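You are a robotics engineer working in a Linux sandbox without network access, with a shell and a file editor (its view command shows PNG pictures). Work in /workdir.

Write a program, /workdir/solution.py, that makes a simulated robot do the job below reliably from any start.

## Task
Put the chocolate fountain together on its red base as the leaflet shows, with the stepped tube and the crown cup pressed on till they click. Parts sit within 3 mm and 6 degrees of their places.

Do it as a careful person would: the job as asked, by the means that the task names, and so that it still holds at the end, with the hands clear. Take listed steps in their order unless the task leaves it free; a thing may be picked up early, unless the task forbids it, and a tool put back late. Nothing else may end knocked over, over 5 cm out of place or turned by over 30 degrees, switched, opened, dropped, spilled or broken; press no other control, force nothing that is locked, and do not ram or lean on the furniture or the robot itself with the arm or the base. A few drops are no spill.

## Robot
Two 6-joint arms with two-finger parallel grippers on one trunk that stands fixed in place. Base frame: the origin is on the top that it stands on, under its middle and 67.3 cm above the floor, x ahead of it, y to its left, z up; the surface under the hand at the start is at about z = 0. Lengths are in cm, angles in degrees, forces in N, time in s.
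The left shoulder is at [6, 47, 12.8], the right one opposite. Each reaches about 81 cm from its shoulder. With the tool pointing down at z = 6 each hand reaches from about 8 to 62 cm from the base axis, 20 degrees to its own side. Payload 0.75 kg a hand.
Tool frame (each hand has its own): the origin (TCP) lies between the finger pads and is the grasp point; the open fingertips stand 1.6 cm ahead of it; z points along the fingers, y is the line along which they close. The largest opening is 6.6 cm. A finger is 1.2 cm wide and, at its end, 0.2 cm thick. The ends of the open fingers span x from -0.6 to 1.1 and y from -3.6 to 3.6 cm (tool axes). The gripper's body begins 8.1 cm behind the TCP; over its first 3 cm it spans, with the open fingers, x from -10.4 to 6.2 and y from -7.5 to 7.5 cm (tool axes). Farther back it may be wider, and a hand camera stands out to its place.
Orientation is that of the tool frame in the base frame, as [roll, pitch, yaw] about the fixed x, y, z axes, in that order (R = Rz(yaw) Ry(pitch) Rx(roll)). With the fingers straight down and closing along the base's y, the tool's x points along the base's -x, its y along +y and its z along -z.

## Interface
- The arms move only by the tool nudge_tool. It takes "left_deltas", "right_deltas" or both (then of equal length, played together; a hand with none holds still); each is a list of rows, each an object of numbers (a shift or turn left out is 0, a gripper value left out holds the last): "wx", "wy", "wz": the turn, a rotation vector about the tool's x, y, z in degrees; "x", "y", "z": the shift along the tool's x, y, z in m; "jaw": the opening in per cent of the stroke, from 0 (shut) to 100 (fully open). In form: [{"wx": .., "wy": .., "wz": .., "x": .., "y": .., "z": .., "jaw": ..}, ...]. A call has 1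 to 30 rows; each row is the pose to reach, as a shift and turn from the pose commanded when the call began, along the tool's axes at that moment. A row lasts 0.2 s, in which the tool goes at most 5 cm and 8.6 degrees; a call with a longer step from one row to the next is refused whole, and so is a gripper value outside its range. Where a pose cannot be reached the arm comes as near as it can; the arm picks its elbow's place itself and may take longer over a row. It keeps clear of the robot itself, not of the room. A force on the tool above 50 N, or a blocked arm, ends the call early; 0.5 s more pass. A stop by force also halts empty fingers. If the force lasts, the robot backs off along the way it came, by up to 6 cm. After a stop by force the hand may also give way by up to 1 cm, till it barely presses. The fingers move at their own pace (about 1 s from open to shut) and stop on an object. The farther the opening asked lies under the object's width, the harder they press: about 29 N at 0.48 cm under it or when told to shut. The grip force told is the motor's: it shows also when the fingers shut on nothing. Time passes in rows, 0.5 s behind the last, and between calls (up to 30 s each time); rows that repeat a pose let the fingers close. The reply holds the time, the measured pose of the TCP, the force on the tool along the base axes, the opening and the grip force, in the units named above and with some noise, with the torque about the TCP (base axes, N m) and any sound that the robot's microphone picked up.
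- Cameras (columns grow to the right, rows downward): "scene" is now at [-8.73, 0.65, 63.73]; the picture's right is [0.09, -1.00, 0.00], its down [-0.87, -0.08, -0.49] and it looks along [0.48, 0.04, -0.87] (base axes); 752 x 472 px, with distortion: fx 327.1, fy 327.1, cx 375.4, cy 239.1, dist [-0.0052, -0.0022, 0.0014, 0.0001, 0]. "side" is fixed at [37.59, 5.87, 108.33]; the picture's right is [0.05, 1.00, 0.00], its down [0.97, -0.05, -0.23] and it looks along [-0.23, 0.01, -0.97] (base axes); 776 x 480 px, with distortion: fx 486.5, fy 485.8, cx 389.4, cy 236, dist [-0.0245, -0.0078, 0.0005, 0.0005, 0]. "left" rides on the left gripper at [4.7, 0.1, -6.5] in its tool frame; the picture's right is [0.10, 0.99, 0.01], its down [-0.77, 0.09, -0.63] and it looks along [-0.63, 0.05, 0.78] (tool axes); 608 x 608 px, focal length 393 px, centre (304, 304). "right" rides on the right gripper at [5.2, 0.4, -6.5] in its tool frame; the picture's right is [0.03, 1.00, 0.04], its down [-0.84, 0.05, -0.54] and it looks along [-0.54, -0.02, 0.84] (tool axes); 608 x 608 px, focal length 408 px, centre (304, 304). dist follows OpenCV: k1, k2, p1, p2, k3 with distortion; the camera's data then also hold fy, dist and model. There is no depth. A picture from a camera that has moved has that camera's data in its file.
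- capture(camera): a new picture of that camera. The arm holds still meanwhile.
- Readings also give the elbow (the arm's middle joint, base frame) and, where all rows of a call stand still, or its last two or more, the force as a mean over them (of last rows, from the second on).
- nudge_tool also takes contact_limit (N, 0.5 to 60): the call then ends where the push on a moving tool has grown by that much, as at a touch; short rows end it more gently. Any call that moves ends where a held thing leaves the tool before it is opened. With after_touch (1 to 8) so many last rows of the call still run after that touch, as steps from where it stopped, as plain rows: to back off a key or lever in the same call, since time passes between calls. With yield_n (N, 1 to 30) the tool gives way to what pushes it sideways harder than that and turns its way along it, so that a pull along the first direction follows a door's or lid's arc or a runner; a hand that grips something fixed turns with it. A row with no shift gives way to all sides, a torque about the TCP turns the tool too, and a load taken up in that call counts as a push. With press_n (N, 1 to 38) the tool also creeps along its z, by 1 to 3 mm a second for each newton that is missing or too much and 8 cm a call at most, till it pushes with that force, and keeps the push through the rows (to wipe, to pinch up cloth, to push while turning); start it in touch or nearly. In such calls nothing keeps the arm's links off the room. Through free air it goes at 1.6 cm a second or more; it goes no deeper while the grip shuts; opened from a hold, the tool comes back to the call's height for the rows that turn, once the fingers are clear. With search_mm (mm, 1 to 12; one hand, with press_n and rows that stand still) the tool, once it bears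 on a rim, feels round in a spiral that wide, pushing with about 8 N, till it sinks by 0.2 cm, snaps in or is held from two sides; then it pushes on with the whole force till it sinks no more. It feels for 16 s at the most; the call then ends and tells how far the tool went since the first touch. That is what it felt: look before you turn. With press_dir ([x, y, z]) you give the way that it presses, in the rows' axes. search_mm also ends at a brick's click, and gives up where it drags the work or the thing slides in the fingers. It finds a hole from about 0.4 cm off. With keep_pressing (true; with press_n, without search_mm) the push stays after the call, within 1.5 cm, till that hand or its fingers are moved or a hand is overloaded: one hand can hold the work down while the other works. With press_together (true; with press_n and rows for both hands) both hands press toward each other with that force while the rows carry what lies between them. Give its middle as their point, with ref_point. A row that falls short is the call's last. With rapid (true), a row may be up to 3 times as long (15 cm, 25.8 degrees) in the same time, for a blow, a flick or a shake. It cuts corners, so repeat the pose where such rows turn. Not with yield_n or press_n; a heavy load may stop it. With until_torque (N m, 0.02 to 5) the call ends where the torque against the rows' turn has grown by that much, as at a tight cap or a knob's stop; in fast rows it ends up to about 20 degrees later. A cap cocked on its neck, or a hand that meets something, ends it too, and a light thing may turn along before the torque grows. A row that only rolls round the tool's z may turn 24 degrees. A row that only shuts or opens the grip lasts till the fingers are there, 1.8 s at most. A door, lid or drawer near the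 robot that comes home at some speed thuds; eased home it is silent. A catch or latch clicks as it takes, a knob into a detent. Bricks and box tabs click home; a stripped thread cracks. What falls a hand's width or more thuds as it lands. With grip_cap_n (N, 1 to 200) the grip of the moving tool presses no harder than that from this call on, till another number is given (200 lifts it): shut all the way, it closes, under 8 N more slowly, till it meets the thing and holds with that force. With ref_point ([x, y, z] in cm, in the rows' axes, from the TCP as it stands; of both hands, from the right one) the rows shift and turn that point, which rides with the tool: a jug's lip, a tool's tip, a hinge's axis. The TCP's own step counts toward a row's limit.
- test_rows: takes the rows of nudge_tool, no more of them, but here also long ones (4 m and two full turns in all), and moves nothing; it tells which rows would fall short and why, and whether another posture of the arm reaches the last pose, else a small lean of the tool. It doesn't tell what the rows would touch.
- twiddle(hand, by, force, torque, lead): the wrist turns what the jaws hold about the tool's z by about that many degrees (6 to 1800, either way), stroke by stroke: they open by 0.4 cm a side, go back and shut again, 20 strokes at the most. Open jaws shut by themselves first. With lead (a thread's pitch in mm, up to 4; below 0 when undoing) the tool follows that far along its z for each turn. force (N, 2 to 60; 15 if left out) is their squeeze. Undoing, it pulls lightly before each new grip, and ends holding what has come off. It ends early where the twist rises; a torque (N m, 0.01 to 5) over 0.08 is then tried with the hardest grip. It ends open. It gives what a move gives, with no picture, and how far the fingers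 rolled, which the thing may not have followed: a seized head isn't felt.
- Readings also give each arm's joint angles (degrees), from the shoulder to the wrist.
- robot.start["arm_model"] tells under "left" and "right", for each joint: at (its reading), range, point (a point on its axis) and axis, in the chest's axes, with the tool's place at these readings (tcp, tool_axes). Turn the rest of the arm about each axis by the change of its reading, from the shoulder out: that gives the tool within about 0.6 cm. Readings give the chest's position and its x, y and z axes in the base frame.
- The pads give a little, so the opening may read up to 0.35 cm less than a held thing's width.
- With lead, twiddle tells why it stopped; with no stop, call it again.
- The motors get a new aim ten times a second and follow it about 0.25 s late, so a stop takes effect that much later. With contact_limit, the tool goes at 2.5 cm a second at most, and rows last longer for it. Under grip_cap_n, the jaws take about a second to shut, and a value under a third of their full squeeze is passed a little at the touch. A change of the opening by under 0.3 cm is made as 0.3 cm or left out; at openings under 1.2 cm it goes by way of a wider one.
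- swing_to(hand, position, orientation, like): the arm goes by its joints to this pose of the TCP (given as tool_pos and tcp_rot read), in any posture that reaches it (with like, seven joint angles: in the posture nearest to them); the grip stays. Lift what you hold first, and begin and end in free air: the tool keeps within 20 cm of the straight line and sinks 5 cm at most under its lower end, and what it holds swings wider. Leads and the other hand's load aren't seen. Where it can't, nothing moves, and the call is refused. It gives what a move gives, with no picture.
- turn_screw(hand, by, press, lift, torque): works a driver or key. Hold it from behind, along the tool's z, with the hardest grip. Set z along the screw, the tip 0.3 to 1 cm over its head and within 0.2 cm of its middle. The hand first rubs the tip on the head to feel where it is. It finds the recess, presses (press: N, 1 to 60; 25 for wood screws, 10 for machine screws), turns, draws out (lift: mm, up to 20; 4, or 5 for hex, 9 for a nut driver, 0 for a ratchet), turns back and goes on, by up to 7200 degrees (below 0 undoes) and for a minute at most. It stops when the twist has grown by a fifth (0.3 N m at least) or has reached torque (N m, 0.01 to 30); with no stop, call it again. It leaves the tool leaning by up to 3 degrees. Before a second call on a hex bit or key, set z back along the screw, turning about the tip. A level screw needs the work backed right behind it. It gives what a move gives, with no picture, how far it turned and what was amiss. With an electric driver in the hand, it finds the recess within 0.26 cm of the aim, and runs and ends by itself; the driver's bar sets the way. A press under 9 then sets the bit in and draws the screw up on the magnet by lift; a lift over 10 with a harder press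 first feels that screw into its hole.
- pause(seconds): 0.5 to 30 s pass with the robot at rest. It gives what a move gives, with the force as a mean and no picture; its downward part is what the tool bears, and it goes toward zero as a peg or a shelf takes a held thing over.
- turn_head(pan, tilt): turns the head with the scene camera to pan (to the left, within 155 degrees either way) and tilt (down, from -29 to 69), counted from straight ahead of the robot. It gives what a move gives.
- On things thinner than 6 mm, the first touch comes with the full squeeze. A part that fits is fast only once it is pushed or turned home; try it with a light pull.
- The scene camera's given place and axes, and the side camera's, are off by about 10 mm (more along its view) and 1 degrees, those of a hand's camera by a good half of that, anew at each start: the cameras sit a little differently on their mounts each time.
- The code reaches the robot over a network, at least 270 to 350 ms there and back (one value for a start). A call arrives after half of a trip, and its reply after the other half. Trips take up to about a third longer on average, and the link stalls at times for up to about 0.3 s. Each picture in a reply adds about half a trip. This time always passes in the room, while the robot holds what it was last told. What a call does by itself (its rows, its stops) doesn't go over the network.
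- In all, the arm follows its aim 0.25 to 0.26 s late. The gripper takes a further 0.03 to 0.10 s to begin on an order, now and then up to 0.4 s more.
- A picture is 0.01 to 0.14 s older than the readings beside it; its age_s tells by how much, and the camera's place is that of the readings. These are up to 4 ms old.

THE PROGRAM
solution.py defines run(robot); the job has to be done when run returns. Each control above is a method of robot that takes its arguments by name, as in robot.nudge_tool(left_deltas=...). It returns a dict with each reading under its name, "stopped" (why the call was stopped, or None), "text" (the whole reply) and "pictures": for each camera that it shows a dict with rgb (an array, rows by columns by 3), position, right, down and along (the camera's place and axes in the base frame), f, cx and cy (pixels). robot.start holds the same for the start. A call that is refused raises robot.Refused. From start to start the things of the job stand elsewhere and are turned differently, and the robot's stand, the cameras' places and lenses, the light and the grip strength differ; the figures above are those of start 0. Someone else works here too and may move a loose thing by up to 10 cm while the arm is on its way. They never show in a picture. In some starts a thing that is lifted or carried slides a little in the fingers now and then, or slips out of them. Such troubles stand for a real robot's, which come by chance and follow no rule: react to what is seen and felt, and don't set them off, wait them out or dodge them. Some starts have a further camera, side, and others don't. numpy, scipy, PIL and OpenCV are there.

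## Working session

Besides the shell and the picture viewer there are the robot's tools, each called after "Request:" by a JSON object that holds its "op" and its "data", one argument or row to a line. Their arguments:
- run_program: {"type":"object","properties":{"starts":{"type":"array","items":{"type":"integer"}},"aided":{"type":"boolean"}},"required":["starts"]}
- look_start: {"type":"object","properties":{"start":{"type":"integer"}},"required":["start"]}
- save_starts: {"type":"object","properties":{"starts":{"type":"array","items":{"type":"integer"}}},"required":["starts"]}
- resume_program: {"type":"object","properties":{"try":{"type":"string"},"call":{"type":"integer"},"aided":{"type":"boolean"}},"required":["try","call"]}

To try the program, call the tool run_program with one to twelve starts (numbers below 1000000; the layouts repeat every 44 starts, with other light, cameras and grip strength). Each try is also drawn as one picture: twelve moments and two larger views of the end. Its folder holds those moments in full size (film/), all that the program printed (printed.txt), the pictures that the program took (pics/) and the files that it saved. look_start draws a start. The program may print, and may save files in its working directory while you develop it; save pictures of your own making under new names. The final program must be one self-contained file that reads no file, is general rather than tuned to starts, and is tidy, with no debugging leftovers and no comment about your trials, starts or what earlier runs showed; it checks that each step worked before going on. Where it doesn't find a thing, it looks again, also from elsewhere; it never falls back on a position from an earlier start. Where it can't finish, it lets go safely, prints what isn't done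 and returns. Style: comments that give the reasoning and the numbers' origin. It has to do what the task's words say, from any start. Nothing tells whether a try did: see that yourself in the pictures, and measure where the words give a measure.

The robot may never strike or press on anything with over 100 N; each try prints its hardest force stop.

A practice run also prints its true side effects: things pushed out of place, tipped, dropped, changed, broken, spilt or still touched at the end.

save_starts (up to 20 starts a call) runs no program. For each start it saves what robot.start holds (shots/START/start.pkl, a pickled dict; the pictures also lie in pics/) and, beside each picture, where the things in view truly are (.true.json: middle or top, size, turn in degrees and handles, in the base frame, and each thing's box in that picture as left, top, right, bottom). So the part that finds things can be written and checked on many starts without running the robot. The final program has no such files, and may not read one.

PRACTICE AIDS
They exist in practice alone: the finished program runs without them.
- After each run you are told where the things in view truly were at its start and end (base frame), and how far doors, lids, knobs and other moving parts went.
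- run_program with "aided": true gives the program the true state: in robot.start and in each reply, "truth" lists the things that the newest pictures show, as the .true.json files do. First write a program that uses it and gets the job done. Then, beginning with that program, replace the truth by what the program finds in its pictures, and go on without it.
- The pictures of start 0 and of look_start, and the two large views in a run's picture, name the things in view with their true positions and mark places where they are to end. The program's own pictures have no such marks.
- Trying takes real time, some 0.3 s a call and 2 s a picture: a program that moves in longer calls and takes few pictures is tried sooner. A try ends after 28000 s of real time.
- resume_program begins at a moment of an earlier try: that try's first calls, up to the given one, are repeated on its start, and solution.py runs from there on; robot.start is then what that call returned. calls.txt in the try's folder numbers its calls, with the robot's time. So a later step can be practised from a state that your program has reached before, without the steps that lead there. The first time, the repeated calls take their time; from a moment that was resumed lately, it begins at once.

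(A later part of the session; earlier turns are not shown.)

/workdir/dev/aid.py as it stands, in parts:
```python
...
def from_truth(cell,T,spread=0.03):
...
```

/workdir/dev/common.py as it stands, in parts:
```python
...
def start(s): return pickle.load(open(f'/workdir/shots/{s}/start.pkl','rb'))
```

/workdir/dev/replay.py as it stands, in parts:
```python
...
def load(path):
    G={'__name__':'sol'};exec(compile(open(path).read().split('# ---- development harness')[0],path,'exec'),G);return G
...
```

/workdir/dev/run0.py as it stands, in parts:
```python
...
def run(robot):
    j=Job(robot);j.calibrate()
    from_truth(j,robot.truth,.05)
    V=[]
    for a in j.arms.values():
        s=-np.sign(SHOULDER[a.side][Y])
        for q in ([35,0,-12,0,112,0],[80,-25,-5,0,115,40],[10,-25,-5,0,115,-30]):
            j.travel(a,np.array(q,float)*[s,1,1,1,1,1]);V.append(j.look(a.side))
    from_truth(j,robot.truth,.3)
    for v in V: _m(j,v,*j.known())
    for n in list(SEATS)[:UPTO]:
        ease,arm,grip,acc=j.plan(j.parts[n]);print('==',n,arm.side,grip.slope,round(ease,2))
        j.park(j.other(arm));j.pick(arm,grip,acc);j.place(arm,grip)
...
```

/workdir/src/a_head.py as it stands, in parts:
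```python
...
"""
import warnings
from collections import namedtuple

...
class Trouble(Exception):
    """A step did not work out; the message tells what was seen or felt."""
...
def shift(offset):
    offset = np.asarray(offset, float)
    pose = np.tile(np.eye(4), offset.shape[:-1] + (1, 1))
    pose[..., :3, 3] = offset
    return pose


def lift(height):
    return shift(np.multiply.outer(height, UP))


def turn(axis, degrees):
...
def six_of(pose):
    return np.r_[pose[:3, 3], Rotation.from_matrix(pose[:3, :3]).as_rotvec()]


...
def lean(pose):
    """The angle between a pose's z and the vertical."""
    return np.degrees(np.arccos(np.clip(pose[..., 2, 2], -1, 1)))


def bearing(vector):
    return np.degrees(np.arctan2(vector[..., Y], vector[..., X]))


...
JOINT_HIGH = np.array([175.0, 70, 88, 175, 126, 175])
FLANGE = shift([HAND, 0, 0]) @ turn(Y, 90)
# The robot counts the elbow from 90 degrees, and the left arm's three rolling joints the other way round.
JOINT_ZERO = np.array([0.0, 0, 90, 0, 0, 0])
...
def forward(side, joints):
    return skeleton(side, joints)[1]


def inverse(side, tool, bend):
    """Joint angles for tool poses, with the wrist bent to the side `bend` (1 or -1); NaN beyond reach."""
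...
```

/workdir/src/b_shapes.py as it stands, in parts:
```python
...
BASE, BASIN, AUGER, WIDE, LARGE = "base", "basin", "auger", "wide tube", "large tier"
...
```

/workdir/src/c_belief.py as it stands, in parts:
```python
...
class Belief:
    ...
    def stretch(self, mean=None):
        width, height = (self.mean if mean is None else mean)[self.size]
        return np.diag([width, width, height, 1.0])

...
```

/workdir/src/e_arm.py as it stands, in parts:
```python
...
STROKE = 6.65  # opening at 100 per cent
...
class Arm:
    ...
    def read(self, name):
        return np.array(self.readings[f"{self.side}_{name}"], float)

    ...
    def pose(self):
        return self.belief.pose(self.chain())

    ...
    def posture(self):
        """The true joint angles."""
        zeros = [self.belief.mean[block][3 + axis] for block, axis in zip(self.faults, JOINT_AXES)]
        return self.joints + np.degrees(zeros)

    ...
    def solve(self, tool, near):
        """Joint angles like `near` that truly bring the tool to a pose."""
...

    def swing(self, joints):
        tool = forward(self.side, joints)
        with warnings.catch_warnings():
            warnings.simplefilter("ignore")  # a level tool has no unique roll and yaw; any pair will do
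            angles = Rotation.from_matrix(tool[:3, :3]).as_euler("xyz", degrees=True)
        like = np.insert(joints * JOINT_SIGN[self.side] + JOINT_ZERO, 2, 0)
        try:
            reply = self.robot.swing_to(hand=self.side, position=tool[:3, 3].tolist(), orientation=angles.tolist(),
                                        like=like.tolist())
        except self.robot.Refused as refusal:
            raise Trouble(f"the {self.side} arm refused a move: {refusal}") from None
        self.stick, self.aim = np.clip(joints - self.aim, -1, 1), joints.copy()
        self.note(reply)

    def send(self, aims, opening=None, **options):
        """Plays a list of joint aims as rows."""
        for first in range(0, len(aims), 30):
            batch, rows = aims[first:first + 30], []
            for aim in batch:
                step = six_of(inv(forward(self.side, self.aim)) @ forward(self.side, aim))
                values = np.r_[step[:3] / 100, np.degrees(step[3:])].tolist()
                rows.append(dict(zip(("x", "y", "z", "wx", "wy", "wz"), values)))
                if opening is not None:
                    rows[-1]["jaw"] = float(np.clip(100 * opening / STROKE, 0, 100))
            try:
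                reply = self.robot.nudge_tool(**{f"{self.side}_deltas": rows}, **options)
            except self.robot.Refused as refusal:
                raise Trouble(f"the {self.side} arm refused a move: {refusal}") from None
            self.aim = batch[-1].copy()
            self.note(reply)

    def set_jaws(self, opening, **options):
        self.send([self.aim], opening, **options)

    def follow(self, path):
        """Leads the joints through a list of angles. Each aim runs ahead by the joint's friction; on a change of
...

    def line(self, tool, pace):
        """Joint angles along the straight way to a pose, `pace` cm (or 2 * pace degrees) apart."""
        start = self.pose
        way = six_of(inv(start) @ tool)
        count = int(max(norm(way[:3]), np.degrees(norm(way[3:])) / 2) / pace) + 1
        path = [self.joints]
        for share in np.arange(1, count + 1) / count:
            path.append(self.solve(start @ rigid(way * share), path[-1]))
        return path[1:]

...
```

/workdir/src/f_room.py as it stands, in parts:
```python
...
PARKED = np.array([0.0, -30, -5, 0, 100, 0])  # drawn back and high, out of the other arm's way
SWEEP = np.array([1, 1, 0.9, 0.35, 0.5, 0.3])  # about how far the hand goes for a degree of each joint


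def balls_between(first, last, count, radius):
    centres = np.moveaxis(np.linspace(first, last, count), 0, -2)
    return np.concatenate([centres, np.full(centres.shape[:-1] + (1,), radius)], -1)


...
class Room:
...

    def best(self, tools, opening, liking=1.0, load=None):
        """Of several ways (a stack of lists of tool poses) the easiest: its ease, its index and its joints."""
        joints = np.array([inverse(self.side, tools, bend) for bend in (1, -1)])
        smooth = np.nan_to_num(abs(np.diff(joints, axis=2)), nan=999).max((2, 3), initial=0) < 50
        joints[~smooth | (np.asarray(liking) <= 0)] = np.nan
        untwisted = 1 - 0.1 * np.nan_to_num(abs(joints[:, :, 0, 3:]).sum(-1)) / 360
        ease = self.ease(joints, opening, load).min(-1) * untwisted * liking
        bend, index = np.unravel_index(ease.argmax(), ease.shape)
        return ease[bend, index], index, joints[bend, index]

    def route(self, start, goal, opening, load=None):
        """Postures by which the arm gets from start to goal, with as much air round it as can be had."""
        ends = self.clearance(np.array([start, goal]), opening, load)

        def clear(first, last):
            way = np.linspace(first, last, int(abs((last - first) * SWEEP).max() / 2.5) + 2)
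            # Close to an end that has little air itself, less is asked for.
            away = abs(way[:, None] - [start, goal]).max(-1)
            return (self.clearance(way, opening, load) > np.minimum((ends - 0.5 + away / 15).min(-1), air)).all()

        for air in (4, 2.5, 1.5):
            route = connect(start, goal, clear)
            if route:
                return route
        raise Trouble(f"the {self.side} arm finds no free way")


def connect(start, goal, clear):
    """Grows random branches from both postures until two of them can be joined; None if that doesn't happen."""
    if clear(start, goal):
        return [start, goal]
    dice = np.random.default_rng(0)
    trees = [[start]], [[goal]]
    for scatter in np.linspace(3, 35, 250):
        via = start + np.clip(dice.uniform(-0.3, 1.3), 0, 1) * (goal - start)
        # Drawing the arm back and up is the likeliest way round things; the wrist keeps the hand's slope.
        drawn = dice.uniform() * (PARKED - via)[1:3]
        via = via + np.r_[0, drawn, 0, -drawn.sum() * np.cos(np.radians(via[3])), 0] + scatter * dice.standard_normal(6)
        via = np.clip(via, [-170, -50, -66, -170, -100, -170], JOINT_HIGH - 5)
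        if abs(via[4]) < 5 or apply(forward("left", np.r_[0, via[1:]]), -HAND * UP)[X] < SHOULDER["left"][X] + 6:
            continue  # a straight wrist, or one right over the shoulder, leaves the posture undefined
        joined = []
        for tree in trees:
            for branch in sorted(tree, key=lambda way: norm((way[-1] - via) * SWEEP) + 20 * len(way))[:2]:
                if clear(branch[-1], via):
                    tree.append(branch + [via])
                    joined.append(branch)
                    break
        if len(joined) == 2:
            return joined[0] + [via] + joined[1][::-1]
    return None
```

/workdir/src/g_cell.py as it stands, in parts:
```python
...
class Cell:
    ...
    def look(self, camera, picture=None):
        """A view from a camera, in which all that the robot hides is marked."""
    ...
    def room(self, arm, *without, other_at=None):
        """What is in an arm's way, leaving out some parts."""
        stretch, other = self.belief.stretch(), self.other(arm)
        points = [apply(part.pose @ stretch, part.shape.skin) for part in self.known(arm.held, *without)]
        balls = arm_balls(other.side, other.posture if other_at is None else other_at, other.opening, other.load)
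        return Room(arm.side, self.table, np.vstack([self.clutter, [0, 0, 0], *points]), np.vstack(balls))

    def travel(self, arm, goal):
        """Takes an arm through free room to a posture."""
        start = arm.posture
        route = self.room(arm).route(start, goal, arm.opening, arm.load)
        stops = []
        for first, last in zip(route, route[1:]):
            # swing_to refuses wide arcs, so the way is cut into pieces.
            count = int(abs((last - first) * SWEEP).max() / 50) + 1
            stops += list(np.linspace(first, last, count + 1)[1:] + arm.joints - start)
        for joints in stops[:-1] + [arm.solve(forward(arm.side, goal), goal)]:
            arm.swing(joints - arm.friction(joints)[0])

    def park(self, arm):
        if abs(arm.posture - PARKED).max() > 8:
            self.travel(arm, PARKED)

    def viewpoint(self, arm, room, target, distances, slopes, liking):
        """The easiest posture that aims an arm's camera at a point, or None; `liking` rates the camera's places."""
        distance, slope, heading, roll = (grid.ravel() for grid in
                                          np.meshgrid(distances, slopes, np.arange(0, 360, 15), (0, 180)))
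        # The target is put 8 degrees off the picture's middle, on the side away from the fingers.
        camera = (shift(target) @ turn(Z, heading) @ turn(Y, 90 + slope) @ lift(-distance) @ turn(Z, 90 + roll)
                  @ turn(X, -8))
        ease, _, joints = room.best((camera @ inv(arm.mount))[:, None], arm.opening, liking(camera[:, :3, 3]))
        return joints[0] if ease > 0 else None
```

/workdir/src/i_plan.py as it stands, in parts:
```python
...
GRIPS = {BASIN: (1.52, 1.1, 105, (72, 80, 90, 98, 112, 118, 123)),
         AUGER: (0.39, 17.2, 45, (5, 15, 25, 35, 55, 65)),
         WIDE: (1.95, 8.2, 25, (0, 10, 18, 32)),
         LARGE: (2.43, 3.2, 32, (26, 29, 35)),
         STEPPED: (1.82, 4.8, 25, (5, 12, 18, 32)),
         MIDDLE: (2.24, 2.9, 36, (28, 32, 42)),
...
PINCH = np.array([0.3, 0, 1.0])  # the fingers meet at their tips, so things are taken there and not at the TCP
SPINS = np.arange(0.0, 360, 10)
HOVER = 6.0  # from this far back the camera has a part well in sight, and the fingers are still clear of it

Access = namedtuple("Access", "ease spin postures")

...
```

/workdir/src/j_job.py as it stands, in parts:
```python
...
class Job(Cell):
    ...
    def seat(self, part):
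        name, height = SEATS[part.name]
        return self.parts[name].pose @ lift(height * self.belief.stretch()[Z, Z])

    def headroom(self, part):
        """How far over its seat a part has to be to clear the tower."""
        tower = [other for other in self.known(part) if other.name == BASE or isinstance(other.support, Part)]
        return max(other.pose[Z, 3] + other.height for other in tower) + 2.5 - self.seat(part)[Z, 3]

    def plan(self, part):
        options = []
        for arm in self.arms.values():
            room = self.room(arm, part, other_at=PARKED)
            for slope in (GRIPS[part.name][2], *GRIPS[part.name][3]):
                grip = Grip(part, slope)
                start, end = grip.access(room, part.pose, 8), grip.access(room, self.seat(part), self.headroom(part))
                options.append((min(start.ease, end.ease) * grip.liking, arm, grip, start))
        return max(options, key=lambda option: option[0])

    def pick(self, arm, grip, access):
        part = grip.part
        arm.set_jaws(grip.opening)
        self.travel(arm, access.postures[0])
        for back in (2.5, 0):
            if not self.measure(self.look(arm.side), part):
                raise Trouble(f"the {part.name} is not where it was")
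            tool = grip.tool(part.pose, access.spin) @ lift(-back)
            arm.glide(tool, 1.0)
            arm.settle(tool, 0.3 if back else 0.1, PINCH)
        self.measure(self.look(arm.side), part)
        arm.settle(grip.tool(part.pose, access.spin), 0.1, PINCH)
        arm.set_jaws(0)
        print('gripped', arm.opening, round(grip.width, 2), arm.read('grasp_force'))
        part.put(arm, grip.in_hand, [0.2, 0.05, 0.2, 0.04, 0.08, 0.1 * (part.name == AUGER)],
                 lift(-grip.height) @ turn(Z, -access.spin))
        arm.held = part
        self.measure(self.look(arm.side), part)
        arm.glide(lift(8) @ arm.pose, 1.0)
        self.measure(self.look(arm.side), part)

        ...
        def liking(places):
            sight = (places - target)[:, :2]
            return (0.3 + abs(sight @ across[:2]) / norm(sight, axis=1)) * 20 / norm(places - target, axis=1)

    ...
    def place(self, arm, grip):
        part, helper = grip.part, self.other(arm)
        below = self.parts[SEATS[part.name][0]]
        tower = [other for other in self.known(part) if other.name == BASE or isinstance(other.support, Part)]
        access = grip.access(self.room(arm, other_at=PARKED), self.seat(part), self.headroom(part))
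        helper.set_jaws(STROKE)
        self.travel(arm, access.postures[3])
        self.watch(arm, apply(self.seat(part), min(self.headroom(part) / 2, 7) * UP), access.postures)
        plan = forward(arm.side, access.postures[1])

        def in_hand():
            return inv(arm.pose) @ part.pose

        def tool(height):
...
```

```bash
cd /workdir && sed -n '10,200p' runs/012_start35/log.txt | grep -v '^  File\|^    [a-z~]' | cut -c1-170
```

```text
   # 38 l basin 0.46 err[ 0.15 -0.07  0.02] tilt1/0.6 hand[ 0.07 -0.02 -0.02  0.11  0.43  0.02]
   # 39 r basin 0.84 err[ 0.05 -0.11  0.03] tilt1/0.4 hand[ 0.07 -0.01 -0.01  0.    0.44  0.03] base 0.65
   # 42 l basin 0.54 err[-0.01 -0.16  0.11] tilt0/0.3 hand[ 0.07 -0.01 -0.01 -0.04  0.46 -0.02] base 0.69
   # 43 r basin 0.80 err[-0.01 -0.11  0.09] tilt0/0.3 hand[ 0.07 -0.01 -0.01 -0.    0.41 -0.03] base 0.59
 gate [0.02 0.   2.06] lean 0.1 F [-0.6 -2.4  0.7]
   # 46 l basin 0.54 err[-0.01 -0.02  0.12] tilt0/0.6 hand[ 0.07 -0.01 -0.01  0.07  0.47 -0.05] base 0.69
   # 47 r basin 0.78 err[-0.02 -0.03  0.13] tilt0/0.6 hand[ 0.07 -0.01 -0.01  0.04  0.44 -0.05] base 0.63
 gate [0.04 0.01 1.99] lean 0.3 F [-1.1  6.4 -2.7]
 settled [0.04 0.01 1.99] lean 0.3 F [-1.1  6.4 -2.7]
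  down 0.4 [0.03 0.01 1.23] lean 0.1 F [-0.1 -3.3 -1.7]
  down 0.4 [ 0.01 -0.04  0.9 ] lean 0.2 F [ 0.1 -2.4 -0.6]
  down 0.4 [ 0.03 -0.04  0.48] lean 0.2 F [-0.5  4.7 -2.1]
  down 0.4 [-0.03  0.11  0.14] lean 0.2 F [-0.1 -2.5  2. ]
  down 0.4 [-0.04  0.11  0.13] lean 0.0 F [-0.6 -3.8 -1.4]
  down 0.05 [-0.03  0.06  0.12] lean 0.4 F [-0.5 -7.7  2.7]
  down 0.05 [ 0.01 -0.05  0.1 ] lean 0.2 F [-0.9  4.7 -0.3]
   # 55 l basin 0.57 err[ 0.01 -0.03  0.12] tilt0/0.4 hand[ 0.05 -0.04 -0.02  0.57  0.44  0.03] base 0.65
   # 56 r basin 0.81 err[ 0.01 -0.04  0.09] tilt0/0.1 hand[ 0.05 -0.03 -0.02  0.3   0.44  0.13] base 0.56
  down 0.05 [ 0.03 -0.07  0.1 ] lean 0.0 F [-0.9  6.   0.7]
  down 0.05 [-0.06  0.01  0.09] lean 0.2 F [-1.5  2.5  2.1]
  down 0.05 [-0.06  0.01  0.08] lean 0.2 F [-0.5  6.1  1.3]
   # 60 l basin 0.57 err[-0.04 -0.07  0.02] tilt0/0.4 hand[ 0.06 -0.01 -0.01  0.21  0.73  0.23] base 0.63
   # 61 r basin 0.77 err[-0.06 -0.06  0.01] tilt0/0.4 hand[ 0.06 -0.01 -0.01  0.23  0.72  0.25]
 seated [-0.05  0.03  0.08] lean 0.4 F [-0.5  6.1  1.3]
   # 65 l basin 0.83 err[-0.04 -0.04 -0.05] tilt0/0.6 base 0.90
   # 66 r basin 0.76 err[-0.05 -0.06  0.04] tilt0/0.3 base 0.65
 released [-0.06  0.03 -0.01] lean 0.4 F [-0.1  5.2 -1.8]
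== auger right 45 0.95
   # 74 r auger 0.62 err[ 0.2   0.05 -0.01] tilt0/0.1
   # 76 r auger 0.62 err[ 0.21  0.05 -0.01] tilt0/0.1
   # 78 r auger 0.62 err[ 0.21  0.04 -0.02] tilt0/0.2
gripped 0.54 0.68 32.7
   # 83 r auger 0.53 err[ 0.25  0.16 -0.14] tilt0/0.1 hand[-0.01  0.   -0.08  0.15  0.54 -4.91]
   # 85 r auger 0.58 err[ 0.24  0.06 -0.09] tilt1/0.3 hand[-0.03  0.   -0.08  0.13  0.46 -6.45]
   # 93 r auger 0.51 err[ 0.08 -0.09  0.09] tilt0/0.4 hand[-0.04 -0.   -0.07  0.19  0.45 -6.6 ]
   # 94 l auger 0.64 err[ 0.11 -0.07  0.04] tilt0/0.3 hand[-0.01  0.   -0.07  0.18  0.64 -4.76] base 0.69 basin 0.79
   # 97 r auger 0.53 err[-0.02 -0.1  -0.01] tilt0/0.5 hand[-0.02  0.   -0.06  0.23  0.57 -4.11]
   # 98 l auger 0.62 err[ 0.01 -0.04 -0.03] tilt0/0.5 hand[-0.01  0.   -0.05  0.22  0.69 -3.72] base 0.75 basin 0.75
 gate [-0.17  0.    1.98] lean 0.2 F [1.3 0.6 2.1]
   # 109 r auger 0.58 err[ 0.01 -0.05  0.  ] tilt1/0.4 hand[-0.03  0.   -0.05  0.21  0.57 -4.61]
   # 110 l auger 0.55 err[-0.02 -0.09  0.02] tilt1/0.5 hand[-0.03 -0.   -0.04  0.24  0.68 -5.03] base 0.68 basin 0.75
 gate [-0.02  0.32  1.83] lean 0.5 F [ 0.5  1.7 -0.1]
 settled [-0.01  0.02  1.98] lean 0.1 F [0.4 0.7 0.5]
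  down 0.4 [0.12 0.07 1.55] lean 0.2 F [0.6 0.6 1.8]
  down 0.4 [-0.02 -0.12  1.23] lean 0.3 F [-0.2 -1.4  4.7]
  down 0.4 [-0.01 -0.24  1.13] lean 0.6 F [ 0.4 -1.8  3.1]
  down 0.1 [-0.01 -0.06  1.14] lean 0.3 F [-0.6  0.7  1.4]
  down 0.05 [ 0.01 -0.05  1.14] lean 0.1 F [-1.8 -0.8  4.4]
   # 119 r auger 0.55 err[ 0.01 -0.12 -0.09] tilt0/0.2 hand[-0.04  0.   -0.05  0.3   0.81 -5.62]
   # 120 l auger 0.59 err[-0.   -0.13 -0.07] tilt0/0.2 hand[-0.04  0.   -0.05  0.32  0.82 -5.83] base 0.68 basin 0.74
  down 0.05 [0.03 0.02 1.15] lean 0.2 F [0.9 4.9 4.7]
  down 0.05 [0.03 0.03 1.13] lean 0.4 F [1.1 3.7 5.7]
  down 0.05 [-0.01  0.01  1.15] lean 0.1 F [-1.2 -4.3  4.1]
   # 124 r auger 0.57 err[ 0.05 -0.14 -0.07] tilt0/0.3 hand[-0.04  0.   -0.05  0.29  0.79 -6.22]
   # 125 l auger 0.59 err[ 0.03 -0.13 -0.06] tilt0/0.3 hand[-0.03  0.   -0.05  0.33  0.82 -6.02] base 0.69 basin 0.73
 seated [ 0.02 -0.01  1.15] lean 0.1 F [-1.2 -4.3  4.1]
   # 129 r auger 0.47 err[ 0.04 -0.11 -0.05] tilt0/0.6
   # 130 l auger 0.58 err[-0.   -0.1  -0.02] tilt0/0.6 basin 0.77
 released [0.04 0.03 0.  ] lean 0.3 F [-0.6  1.3 -1.7]
== wide tube right 32 0.87
   # 137 r wide  0.71 err[ 0.11 -0.17  0.  ] tilt0/0.0
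   # 139 r wide  0.67 err[ 0.11 -0.18  0.  ] tilt0/0.1
   # 141 r wide  0.57 err[ 0.11 -0.18  0.  ] tilt0/0.1
gripped 3.4 3.42 33.2
   # 145 r wide  0.61 err[ 0.11 -0.11 -0.09] tilt0/2.2 hand[ 0.16 -0.   -0.05  0.3   2.48  0.  ]
Traceback (most recent call last):
<run_path>.Trouble: the right arm was stopped: stopped in row 8 (right hand): the held thing left the tool; the commanded pose is now the measured one

! CRASH <run_path>.Trouble: the right arm was stopped: stopped in row 8 (right hand): the held thing left the tool; the commanded pose is now the measured one
```

```bash
cd /workdir && python3 - <<'E'
import pickle
C=pickle.load(open('runs/012_start35/calls.pkl','rb'))
for i,(n,k,r) in enumerate(C):
    for t in r.get('truth') or []:
        if t['name']=='auger' and n=='capture' and 92<i<131: print(i,t['yaw'],t['foot_top_z'][0],end='; ')
print();print(C[-1][2]['text'][:1500]);print(C[-3][2]['text'][:600])
E
python3 dev/replay.py 12 141 145 120
```

```text
93 -81.0 12.6; 94 -81.0 12.6; 97 -82.0 9.0; 98 -82.0 9.0; 109 -81.0 8.9; 110 -81.0 8.9; 119 -81.0 8.2; 120 -81.0 8.2; 124 -81.0 8.2; 125 -81.0 8.2; 129 -112.0 7.0; 130 -112.0 7.0; 
clock: 176.7
left_tool_pos: [29.73, 47.25, 41.59]
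left_tcp_rot: [178.6, 27.9, 179.5]
left_wrist_force: [0.2, 0.8, 0.1]
left_torque: [-0.03, -0.11, -0.02]
left_opening: 6.6
left_grasp_force: 0.0
left_joint angles: [0.6, -30.3, 0.0, 84.5, -1.5, 97.9, -0.1]
left_elbow: [-4.0, 47.09, 41.7]
right_tool_pos: [5.75, -23.74, 16.2]
right_tcp_rot: [178.7, 59.3, -37.6]
right_wrist_force: [-2.1, -1.6, -0.7]
right_torque: [0.01, -0.06, -0.03]
right_opening: 0.0
right_grasp_force: 0.0
right_joint angles: [44.0, -22.9, 0.0, 145.9, -121.1, -81.1, 57.4]
right_elbow: [1.6, -51.31, 42.81]
right joints allow a turn about the tool's z of: [110.0, -230.0]
chest position: [0.01, 0.01, 12.79]
chest axes: [[1.0, 0.0, 0.0], [0.0, 1.0, 0.0], [0.0, 0.0, 1.0]]
head pan, tilt: [-9.4, 59.1]
stopped in row 8 (right hand): the held thing left the tool; the commanded pose is now the measured one
clock: 173.5
left_tool_pos: [29.73, 47.25, 41.59]
left_tcp_rot: [178.6, 27.9, 179.5]
left_wrist_force: [-0.3, -0.1, 0.0]
left_mean force: [0.09, 0.34, 0.56]
left_torque: [-0.06, -0.13, -0.03]
left_opening: 6.6
left_grasp_force: 0.1
left_joint angles: [0.6, -30.3, 0.0, 84.5, -1.5, 97.9, -0.1]
left_elbow: [-4.0, 47.09, 41.7]
right_tool_pos: [5.98, -23.52, 8.08]
right_tcp_rot: [178.7, 59.2, -37.7]
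right_wrist_force: [-1.9, -1.0, 3.6]
right_mean force: [-1.89, -1.48, 1.44]
right_torque: [-0.02, -0.1, -0.03]
right_opening: 3.4
right_grasp_force: 33.2
right_joint angles: [44.1, -6.4, 0.0, 152.7, -11
```

View /workdir/v/m.png

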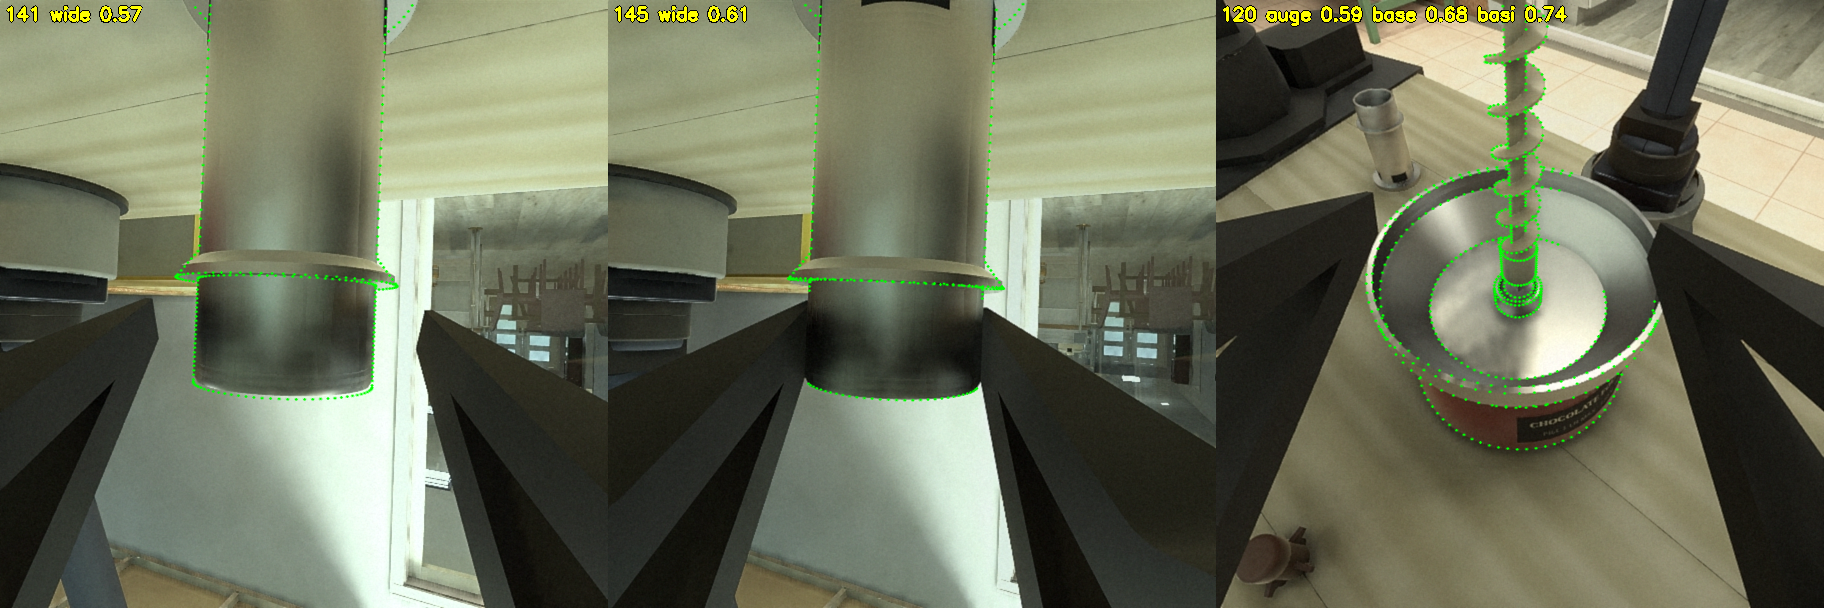

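Request:
{"op": "run_program", "data": {
  "starts": [31,18],
  "aided": true
}}

```text
start 31: the program ran to its end; ended at 184 s after 164 calls; force stops 0; side effects: fountain lower is still touched; picture: runs/013_start31/film.png
truly, at the start (base frame, cm): fountain base middle [25.7, -7.8, 4.1], turned -61.0 degrees; steel basin middle [23.7, 14.7, 1.5], turned 95.0 degrees; auger middle [38.5, -28.2, 9.8], turned -140.0 degrees; wide tower tube middle [44.2, -6.8, 3.7], turned 58.0 degrees; large tier middle [43.2, 6.4, 1.1], turned -99.0 degrees; middle tier middle [56.9, -13.1, 0.9], turned 149.0 degrees; small tier middle [50.9, 28.6, 0.8], turned -100.0 degrees; auger guide middle [43.1, 27.3, 1.3], turned -13.0 degrees; stepped tower tube middle [26.5, -45.5, 1.0], turned -3.0 degrees; crown cup middle [34.9, -36.8, 0.6], turned 0.0 degrees; drying peg middle [39.3, -26.4, 0.7], turned -85.0 degrees; cream can middle [22.4, -27.5, 5.0], turned -147.0 degrees; leaflet middle [65.7, 17.7, 12.0], turned -101.0 degrees
truly, at the end (base frame, cm): fountain base middle [25.7, -7.8, 4.1], turned -61.0 degrees; steel basin middle [25.7, -7.8, 8.1], turned -128.0 degrees; auger middle [25.7, -7.9, 16.6], turned -154.0 degrees; wide tower tube middle [44.0, -6.8, 11.4], turned 58.0 degrees; large tier middle [43.2, 6.4, 1.1], turned -99.0 degrees; middle tier middle [56.9, -13.1, 0.9], turned 149.0 degrees; small tier middle [50.9, 28.6, 0.8], turned -100.0 degrees; auger guide middle [43.1, 27.3, 1.3], turned -13.0 degrees; stepped tower tube middle [26.5, -45.5, 1.0], turned -3.0 degrees; crown cup middle [34.9, -36.8, 0.6], turned 0.0 degrees; drying peg middle [39.3, -26.4, 0.7], turned -85.0 degrees; cream can middle [22.4,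 -27.5, 5.0], turned -147.0 degrees; leaflet middle [65.7, 17.7, 12.0], turned -101.0 degrees
! CRASH <run_path>.Trouble: the right arm refused a move: it found no way there; nothing moved
real 185 cpu 8

start 18: the program ran to its end; ended at 180 s after 142 calls; force stops 0; side effects: none; picture: runs/013_start18/film.png
truly, at the start (base frame, cm): fountain base middle [24.9, 5.0, 4.2], turned -63.0 degrees; steel basin middle [16.3, 27.4, 1.6], turned -131.0 degrees; auger middle [58.3, -13.6, 9.7], turned -56.0 degrees; wide tower tube middle [43.5, 6.5, 3.8], turned 119.0 degrees; large tier middle [40.2, 26.1, 1.2], turned -60.0 degrees; middle tier middle [33.3, -31.6, 1.1], turned -141.0 degrees; small tier middle [28.7, -13.5, 0.9], turned -164.0 degrees; auger guide middle [37.0, 45.4, 1.4], turned -35.0 degrees; stepped tower tube middle [47.6, -18.9, 1.2], turned -112.0 degrees; crown cup middle [21.7, 44.7, 0.7], turned 37.0 degrees; drying peg middle [59.8, -15.2, 0.8], turned -98.0 degrees; box of waffle mix middle [54.6, -43.7, 9.1], turned -111.0 degrees; leaflet middle [52.2, 42.0, 11.3], turned -75.0 degrees
truly, at the end (base frame, cm): fountain base middle [25.0, 4.9, 4.2], turned -63.0 degrees; steel basin middle [25.0, 4.9, 8.1], turned -137.0 degrees; auger middle [31.1, 26.8, 0.5], turned 159.0 degrees; wide tower tube middle [20.1, -38.0, 1.8], turned -62.0 degrees; large tier middle [40.2, 26.1, 1.2], turned -60.0 degrees; middle tier middle [33.3, -31.6, 1.1], turned -141.0 degrees; small tier middle [28.7, -13.5, 0.9], turned -164.0 degrees; auger guide middle [37.0, 45.4, 1.4], turned -35.0 degrees; stepped tower tube middle [47.6, -18.9, 1.2], turned -112.0 degrees; crown cup middle [21.7, 44.7, 0.7], turned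 37.0 degrees; leaflet middle [52.2, 42.0, 11.3], turned -75.0 degrees
! CRASH <run_path>.Trouble: the right arm was stopped: stopped (right hand): the held thing left the tool; the commanded pose is now the measured one
real 173 cpu 7
```

```bash
cd /workdir && for s in 31 18; do sed -n '/== auger/,$p' runs/013_start$s/log.txt | grep -v '^  File\|^    [a-z~]\|# .* auger' | cut -c1-130; done; python3 - <<'E'
import pickle,numpy as np
for s in(31,18):
    C=pickle.load(open(f'runs/013_start{s}/calls.pkl','rb'))
    for i,(n,k,r) in enumerate(C):
        if n=='capture' and i>90:
          for t in r.get('truth') or []:
            if t['name']=='auger': print(i,t['yaw'],t['tilt'],t['foot_top_z'][0],end='; ')
    print()
    for n,k,r in C[-5:]:
        if n!='capture': print(n,np.round(k.get('like',0)),r if isinstance(r,str) else (r['clock'],r['right_joint angles'],r['right_tool_pos'],r['right_opening']))
E
```

```text
== auger right 45 0.96
gripped 0.58 0.71 33.2
 gate [0.31 0.13 2.12] lean 0.5 F [2.1 3.  0. ]
 gate [-0.35  0.01  2.36] lean 0.5 F [-1.4 -2.2 -1.1]
 settled [0.02 0.01 2.2 ] lean 0.0 F [0.7 0.5 0.7]
  down 0.4 [-0.03  0.09  1.79] lean 0.3 F [0.6 0.9 1.6]
  down 0.4 [-0.03 -0.01  1.45] lean 0.0 F [-0.6  0.4  0.5]
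  down 0.4 [0.01 0.15 1.22] lean 0.4 F [-0.7 -1.   5.8]
  down 0.4 [-0.15  0.37  1.2 ] lean 0.8 F [0.4 1.5 8.5]
  down 0.05 [-0.    0.03  1.19] lean 0.2 F [-0.2  0.3  2.6]
  down 0.05 [ 0.04 -0.02  1.18] lean 0.1 F [-0.4 -0.3  3.1]
  down 0.05 [0.01 0.15 1.21] lean 0.5 F [0.9 0.2 8.7]
  down 0.05 [0.02 0.02 1.2 ] lean 0.3 F [1.4 1.  8.5]
  down 0.05 [ 0.11 -0.1   1.23] lean 0.3 F [ 0.5 -0.7  4. ]
 seated [0.06 0.02 1.23] lean 0.1 F [ 0.5 -0.7  4. ]
 released [ 0.06 -0.   -0.03] lean 0.1 F [ 0.   0.6 -1.7]
== wide tube right 32 0.88
   # 154 r wide  0.57 err[-0.02  0.19 -0.09] tilt0/0.1
   # 156 r wide  0.63 err[-0.02  0.19 -0.09] tilt0/0.2
   # 158 r wide  0.54 err[-0.03  0.19 -0.09] tilt0/0.2
gripped 3.53 3.58 32.9
   # 160 r wide  0.62 err[-0.09  0.04 -0.11] tilt0/2.4 hand[-0.13  0.01 -0.05  0.64  2.39  0.  ]
   # 162 r wide  0.57 err[ 0.02  0.04 -0.26] tilt1/3.3 hand[-0.13 -0.01 -0.05  0.88  2.38 -0.  ]
Traceback (most recent call last):
<run_path>.Trouble: the right arm refused a move: it found no way there; nothing moved

! CRASH <run_path>.Trouble: the right arm refused a move: it found no way there; nothing moved
== auger right 45 0.98
gripped 0.61 0.74 22.4
 gate [0.05 0.21 2.12] lean 0.4 F [-0.7 -0.4  1.5]
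 gate [-0.02 -0.07  2.09] lean 0.3 F [0.9 3.2 0.1]
 settled [0.01 0.03 2.1 ] lean 0.2 F [1.7 3.9 1.2]
  down 0.4 [-0.09  0.16  1.93] lean 0.5 F [0.6 0.5 0.9]
  down 0.4 [ 0.07 -0.    1.61] lean 0.1 F [ 1.2 -0.1  1.4]
  down 0.4 [0.17 0.07 1.36] lean 0.3 F [-0.4 -0.4  2.5]
  down 0.4 [-0.2   0.36  1.32] lean 0.8 F [0.4 1.  7.7]
  down 0.05 [-0.09  0.1   1.32] lean 0.3 F [ 1.  -0.4  3.4]
  down 0.05 [ 0.12 -0.07  1.34] lean 0.2 F [-0.8 -3.2  1.8]
  down 0.05 [0.05 0.16 1.33] lean 0.3 F [ 1.  -0.8  1.2]
  down 0.05 [0.14 0.08 1.3 ] lean 0.2 F [-0.4 -2.1  1.6]
  down 0.05 [-0.06  0.09  1.31] lean 0.2 F [0.3 0.9 7.2]
 seated [0.29 0.12 1.3 ] lean 1.0 F [0.3 0.9 7.2]
 released [0. 0. 0.] lean 0.0 F [0.8 4.  0.9]
== wide tube right 32 0.88
   # 130 r wide  0.59 err[ 0.1  -0.12 -0.02] tilt0/0.1
   # 133 r wide  0.48 err[ 0.1  -0.11 -0.03] tilt0/0.1
   # 135 r wide  0.53 err[ 0.1  -0.11 -0.02] tilt0/0.0
gripped 3.71 3.7 22.3
   # 137 r wide  0.53 err[ 0.13 -0.3  -0.05] tilt0/2.6 hand[-0.02  0.02 -0.08  0.09  2.23  0.  ]
   # 139 r wide  0.48 err[ 0.14 -0.21 -0.09] tilt1/2.9 hand[-0.02  0.02 -0.07  0.07  2.06 -0.  ]
Traceback (most recent call last):
<run_path>.Trouble: the right arm was stopped: stopped (right hand): the held thing left the tool; the commanded pose is now the m

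! CRASH <run_path>.Trouble: the right arm was stopped: stopped (right hand): the held thing left the tool; the commanded pose is n
91 -140.0 0 0.6; 98 -140.0 0 0.6; 100 -140.0 0 0.6; 103 -140.0 0 0.6; 105 -140.0 0 0.6; 107 -140.0 1 8.4; 113 -131.0 1 13.2; 114 -131.0 1 13.2; 117 -131.0 0 9.6; 118 -131.0 0 9.6; 129 -131.0 1 9.8; 130 -131.0 1 9.8; 138 -135.0 0 8.7; 139 -135.0 0 8.7; 143 -137.0 0 8.6; 144 -137.0 0 8.6; 148 -154.0 0 7.4; 149 -154.0 0 7.4; 154 -154.0 0 7.4; 156 -154.0 0 7.4; 158 -154.0 0 7.4; 160 -154.0 0 7.4; 162 -154.0 0 7.4; 
nudge_tool 0 (181.6, [32.4, 17.4, 0.0, 98.6, -106.3, -37.2, 85.4], [45.74, -8.03, 16.41], 3.53)
nudge_tool 0 (183.1, [32.4, 17.4, 0.0, 98.6, -106.1, -37.6, 84.9], [45.63, -7.97, 16.5], 3.53)
swing_to [ 56.   3.   0.  94. -75.  13.  71.] it found no way there; nothing moved
92 -22.0 1 12.8; 93 -22.0 1 12.8; 96 -22.0 1 9.5; 97 -22.0 1 9.5; 100 -22.0 1 9.4; 101 -22.0 1 9.4; 110 -22.0 1 8.7; 111 -22.0 1 8.7; 115 -20.0 1 8.7; 116 -20.0 1 8.7; 120 159.0 90 -0.7; 121 159.0 90 -0.7; 130 159.0 90 -0.7; 133 159.0 90 -0.7; 135 159.0 90 -0.7; 137 159.0 90 -0.7; 139 159.0 90 -0.7; 
nudge_tool 0 (174.8, [43.5, 35.8, 0.0, 68.5, 58.7, 44.1, -75.3], [43.87, 5.4, 15.65], 3.71)
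nudge_tool 0 (176.5, [43.5, 35.8, 0.0, 68.5, 58.6, 44.2, -75.3], [43.87, 5.4, 15.65], 3.71)
swing_to [ 54.   4.   0.  72.  30.  63. -40.] (178.1, [53.8, 5.5, 0.0, 72.0, 29.7, 63.2, -40.0], [28.54, -1.27, 35.41], 3.71)
swing_to [ 64. -27.   0.  76.   1.  82.  -4.] (180.1, [63.8, -25.8, 0.0, 76.6, 2.2, 81.4, -5.1], [18.73, -19.47, 48.01], 0.0)
```

```bash
cd /workdir && cat > dev/x1.py <<'E'
def run(robot):
    r=robot.start;h='right'
    def q(r): return (np.delete(np.array(r[h+'_joint angles']),2)-JOINT_ZERO)
    def sw(j,like=True):
        T=forward(h,np.array(j,float))
        try:
            r=robot.swing_to(hand=h,position=T[:3,3].tolist(),orientation=Rotation.from_matrix(T[:3,:3]).as_euler('xyz',degrees=True).tolist(),**({'like':np.insert(j+JOINT_ZERO,2,0).tolist()} if like else {}))
            print('swing',np.round(j),q(r),r['right_opening'],r['stopped']);return r
        except robot.Refused as e: print('swing',np.round(j),e)
    def rows(a,b,n):
        R=[]
        for j in np.linspace(a,b,n+1)[1:]:
            s=six_of(inv(forward(h,a))@forward(h,j));R.append(dict(zip(("x","y","z","wx","wy","wz"),np.r_[s[:3]/100,np.degrees(s[3:])].tolist())))
        r=robot.nudge_tool(right_deltas=R);print('rows',np.round(b),q(r),r['right_opening'],r['stopped'],r['clock']);return r
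    a=q(r);b=np.array([56,3,4,-75,13,71.])
    sw(b);rows(a,b,14);c=np.array([60,-5,4,-40,50,40.]);rows(b,c,12);rows(c,a+[0,-8,0,0,0,0],25)
    sw(c);sw(a+[0,-8,0,0,0,0]);sw(b)
    for ax in 'xyz':
        r=robot.nudge_tool(right_deltas=[{ax:.04*(-1)**i} for i in range(20)]+[{}],rapid=True);print('shake',ax,r['right_opening'],r['stopped'])
    robot.capture(camera='right')
    r=robot.pause(seconds=30);print(r['right_opening'])
    robot.capture(camera='right')
E
cat src/a_head.py dev/x1.py > solution.py; tail -3 runs/013_start31/calls.txt
```

```text
161 181.6 s nudge_tool
162 181.8 s capture
163 183.1 s nudge_tool
```

Request:
{"op": "resume_program", "data": {
  "try": "013_start31",
  "call": 163
}}

```text
start 31: the program ran to its end; ended at 244 s after 13 calls; force stops 0; side effects: fountain lower is still touched; picture: runs/014_start31/film.png
truly, at the start (base frame, cm): fountain base middle [25.7, -7.8, 4.1], turned -61.0 degrees; steel basin middle [23.7, 14.7, 1.5], turned 95.0 degrees; auger middle [38.5, -28.2, 9.8], turned -140.0 degrees; wide tower tube middle [44.2, -6.8, 3.7], turned 58.0 degrees; large tier middle [43.2, 6.4, 1.1], turned -99.0 degrees; middle tier middle [56.9, -13.1, 0.9], turned 149.0 degrees; small tier middle [50.9, 28.6, 0.8], turned -100.0 degrees; auger guide middle [43.1, 27.3, 1.3], turned -13.0 degrees; stepped tower tube middle [26.5, -45.5, 1.0], turned -3.0 degrees; crown cup middle [34.9, -36.8, 0.6], turned 0.0 degrees; drying peg middle [39.3, -26.4, 0.7], turned -85.0 degrees; cream can middle [22.4, -27.5, 5.0], turned -147.0 degrees; leaflet middle [65.7, 17.7, 12.0], turned -101.0 degrees
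truly, at the end (base frame, cm): fountain base middle [25.7, -7.8, 4.1], turned -61.0 degrees; steel basin middle [25.7, -7.8, 8.1], turned -128.0 degrees; auger middle [25.7, -7.9, 16.6], turned -154.0 degrees; wide tower tube middle [43.3, -7.3, 17.8], turned 59.0 degrees; large tier middle [43.2, 6.4, 1.1], turned -99.0 degrees; middle tier middle [56.9, -13.1, 0.9], turned 149.0 degrees; small tier middle [50.9, 28.6, 0.8], turned -100.0 degrees; auger guide middle [43.1, 27.3, 1.3], turned -13.0 degrees; stepped tower tube middle [26.5, -45.5, 1.0], turned -3.0 degrees; crown cup middle [34.9, -36.8, 0.6], turned 0.0 degrees; drying peg middle [39.3, -26.4, 0.7], turned -85.0 degrees; cream can middle [22.4, -27.5, 5.0], turned -147.0 degrees; leaflet middle [65.7, 17.7, 12.0], turned -101.0 degrees
swing [ 56.   3.   4. -75.  13.  71.] it found no way there; nothing moved
rows [ 56.   3.   4. -75.  13.  71.] [ 56.2   3.2   4.4 -77.   12.9  72.4] 3.53 None 187.0
rows [ 60.  -5.   4. -40.  50.  40.] [ 60.5  -5.1   4.1 -41.2  50.4  40.7] 3.53 None 190.2
rows [  32.    9.    9. -106.  -38.   85.] [  32.6    8.     7.8 -106.4  -37.4   85.2] 3.53 None 196.0
swing [ 60.  -5.   4. -40.  50.  40.] it found no way there; nothing moved
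swing [  32.    9.    9. -106.  -38.   85.] [  32.5    9.8    8.7 -106.3  -37.8   84.7] 3.53 None
swing [ 56.   3.   4. -75.  13.  71.] it found no way there; nothing moved
shake x 3.53 None
shake y 3.53 None
shake z 3.53 None
3.53
```

```bash
cd /workdir && python3 - <<'E'
p='src/a_head.py';s=open(p).read()
s=s.replace("import warnings\n","")
s=s.replace("FLANGE = ","SWEEP = np.array([1, 1, 0.9, 0.35, 0.5, 0.3])  # about how far the hand goes for a degree of each joint\nFLANGE = ")
open(p,'w').write(s)
p='src/e_arm.py';s=open(p).read()
a=s.index("    def swing(");b=s.index("    def send(");s=s[:a]+s[b:]
s=s.replace("""    def line(self""","""    def sweep(self, route, pace):
        \"\"\"Goes from posture to posture by the joints, in rows of about `pace` cm and at most 7 degrees.\"\"\"
        path = []
        for first, last in zip([self.joints] + route, route):
            tools = forward(self.side, np.linspace(first, last, 21))
            steps = 20 * np.array([six_of(step) for step in inv(tools[:-1]) @ tools[1:]])
            count = max(norm(steps[:, :3], axis=1).max() / pace, np.degrees(norm(steps[:, 3:], axis=1).max()) / 7,
                        abs(last - first).max() / 8)
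            path += list(np.linspace(first, last, int(count) + 2)[1:])
        self.follow(path)

    def line(self""")
open(p,'w').write(s)
p='src/f_room.py';s=open(p).read()
s=s.replace("SWEEP = np.array([1, 1, 0.9, 0.35, 0.5, 0.3])  # about how far the hand goes for a degree of each joint\n","")
a=s.index("    def best(");b=s.index("    def route(")
s=s[:a]+'''    def rate(self, ways, opening, liking=1.0):
        """Rates ways (a stack of lists of tool poses), each with the wrist bent to either side; gives those
        that can be gone, the easiest first."""
        joints = np.array([inverse(self.side, ways, bend) for bend in (1, -1)])
        smooth = np.nan_to_num(abs(np.diff(joints, axis=2)), nan=999).max((2, 3), initial=0) < 50
        joints[~smooth] = np.nan
        untwisted = 1 - 0.1 * np.nan_to_num(abs(joints[:, :, 0, 3:]).sum(-1)) / 360
        ease = self.ease(joints, opening).min(-1) * untwisted * liking
        bend, index = np.unravel_index(np.argsort(-ease, None)[:(ease > 0).sum()], ease.shape)
        return Ways(ease[bend, index], index, joints[bend, index])

'''+s[b:]
s=s.replace("\n\n\ndef balls_between",'\n\nWays = namedtuple("Ways", "ease index postures")\n\n\ndef balls_between',1)
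s=s.replace("drawn = dice.uniform() *","drawn = dice.uniform(0, min(scatter / 8, 1)) *").replace("np.linspace(3, 35, 250)","np.geomspace(1.5, 35, 300)")
open(p,'w').write(s)
p='src/g_cell.py';s=open(p).read()
a=s.index("        start = arm.posture");b=s.index("    def park(")
s=s[:a]+'''        for _ in range(3):
            route = self.room(arm).route(arm.posture, goal, arm.opening, arm.load)
            vias = [via + arm.joints - arm.posture for via in route[1:-1]]
            end = arm.solve(forward(arm.side, goal), goal)
            arm.sweep(vias + [end], pace=2.5 if arm.held else 4)
            if abs(arm.joints - end).max() < 8:
                return
        raise Trouble(f"the {arm.side} arm does not take the posture asked for")

'''+s[b:]
s=s.replace('''        ease, _, joints = room.best((camera @ inv(arm.mount))[:, None], arm.opening, liking(camera[:, :3, 3]))
        return joints[0] if ease > 0 else None''','''        ways = room.rate((camera @ inv(arm.mount))[:, None], arm.opening, liking(camera[:, :3, 3]))
        return ways.postures[0, 0] if len(ways.ease) else None''')
open(p,'w').write(s)
p='src/i_plan.py';s=open(p).read()
a=s.index("Access = ")
s=s[:a]+'''Move = namedtuple("Move", "ease arm grip spin hover target")


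class Grip:
    """A way to hold a part. The part is round, so the hand may come from any side: that is the spin."""

    def __init__(self, part, slope):
        radius, height, best, _ = GRIPS[part.name]
        width, _, tall, _ = np.diag(part.belief.stretch())
        self.part, self.slope, self.height, self.width = part, slope, height * tall, 2 * radius * width
        self.opening = min(self.width + 2.2, STROKE)
        self.liking = 1 / (1 + abs(slope - best) / 100)
        self.in_hand = shift(PINCH) @ turn(Y, -90 - slope)

    def tool(self, pose, spin):
        return pose @ turn(Z, spin) @ lift(self.height) @ inv(self.in_hand)

    def access(self, room, pose, rise):
        """The ways to have the part in this grip at a pose, and their spins."""
        spins = SPINS
        if 45 < lean(pose) < 135:  # a lying part is taken from above
            spins = np.round(bearing(-pose[Z, :3]), -1) + np.array([-20, -10, 0, 10, 20])
        ways = approaches(room, self.tool(pose, spins), self.opening, rise)
        return ways, spins[ways.index]


def approaches(room, tools, opening, rise):
    """Rates poses of the tool on a part, each with the fingers drawn back, on the part, and raised with it by
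    half of `rise` and by all of it."""
    ways = np.stack([tools @ lift(-HOVER), tools, lift(rise / 2) @ tools, lift(rise) @ tools], 1)
    return room.rate(ways, opening, 1 - abs(tools[:, Z, Y]))


def nearness(postures, others):
    """Near 1 for postures that are alike; between such, the way is short and the hand stays level."""
    return 1 / (1 + abs(postures - others).sum(-1) / 600)


def best_move(arm, room, grip, origin, target, rise, keyed=False):
    """The easiest way to carry a part in one grip from one pose to another."""
    (start, spins), (end, end_spins) = grip.access(room, origin, RISE), grip.access(room, target, rise)
    ease = np.minimum.outer(start.ease, end.ease) * nearness(start.postures[:, None, -1], end.postures[:, -1])
    if keyed:  # the auger's socket is square, like the pin
        ease *= np.subtract.outer(spins, end_spins) % 90 == 0
    if not ease.any():
        return Move(0, *[None] * 5)
    best = ease.max(1).argmax()
    return Move(ease.max() * grip.liking, arm, grip, spins[best], start.postures[best, 0], target)


'''
s=s.replace("HOVER = ","RISE = 5.0  # a part is lifted this far before it is carried: over the flat parts, yet no long fall\nHOVER = ")
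open(p,'w').write(s)
p='src/j_job.py';s=open(p).read()
a=s.index("                grip = Grip(part, slope)");b=s.index("        arm.set_jaws(grip.opening)")
s=s[:a]+'''                options.append(best_move(arm, room, Grip(part, slope), part.pose, self.seat(part), self.headroom(part), part.name == AUGER))
        return max(options, key=lambda option: option[0])

    def pick(self, arm, grip, access):
        part = grip.part
'''+s[b:]
s=s.replace("self.travel(arm, access.postures[0])","self.travel(arm, access.hover)").replace("lift(8) @","lift(RISE) @")
s=s.replace("""        access = grip.access(self.room(arm, other_at=PARKED), self.seat(part), self.headroom(part))
""","""        tools = self.seat(part) @ turn(Z, SPINS[::9] if part.name == AUGER else SPINS) @ inv(part.pose) @ arm.pose
        ways = approaches(self.room(arm, other_at=PARKED), tools, grip.opening, self.headroom(part))
        postures = ways.postures[(ways.ease * nearness(ways.postures[:, -1], arm.posture)).argmax()]
""").replace("access.postures","postures")
s=s.replace("plan = forward(arm.side, postures[1])","plan = forward(arm.side, postures[1])\n        print('postures', arm.posture.round(), postures[3].round(), postures[1].round())")
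open(p,'w').write(s)
p='dev/run0.py';s=open(p).read()
s=s.replace("ease,arm,grip,acc=j.plan(j.parts[n])","acc=j.plan(j.parts[n]);ease,arm,grip=acc[:3]")
s=s.replace("([35,0,-12,0,112,0],[80,-25,-5,0,115,40],[10,-25,-5,0,115,-30])","([30,8,-30,0,72,165],[90,-22,-15,0,72,165],[45,-22,-15,0,72,165],[0,-22,-15,0,72,165])")
s=s.replace("    from_truth(j,robot.truth,.3)","        j.park(a)\n    for pan in(-30,30,0):\n        robot.turn_head(pan=pan,tilt=58);V.append(j.look('scene'))\n    from_truth(j,robot.truth,.3)")
open(p,'w').write(s)
E
dev/build.sh dev/aid.py dev/run0.py dev/harness.py
```

```text
(no output)
```

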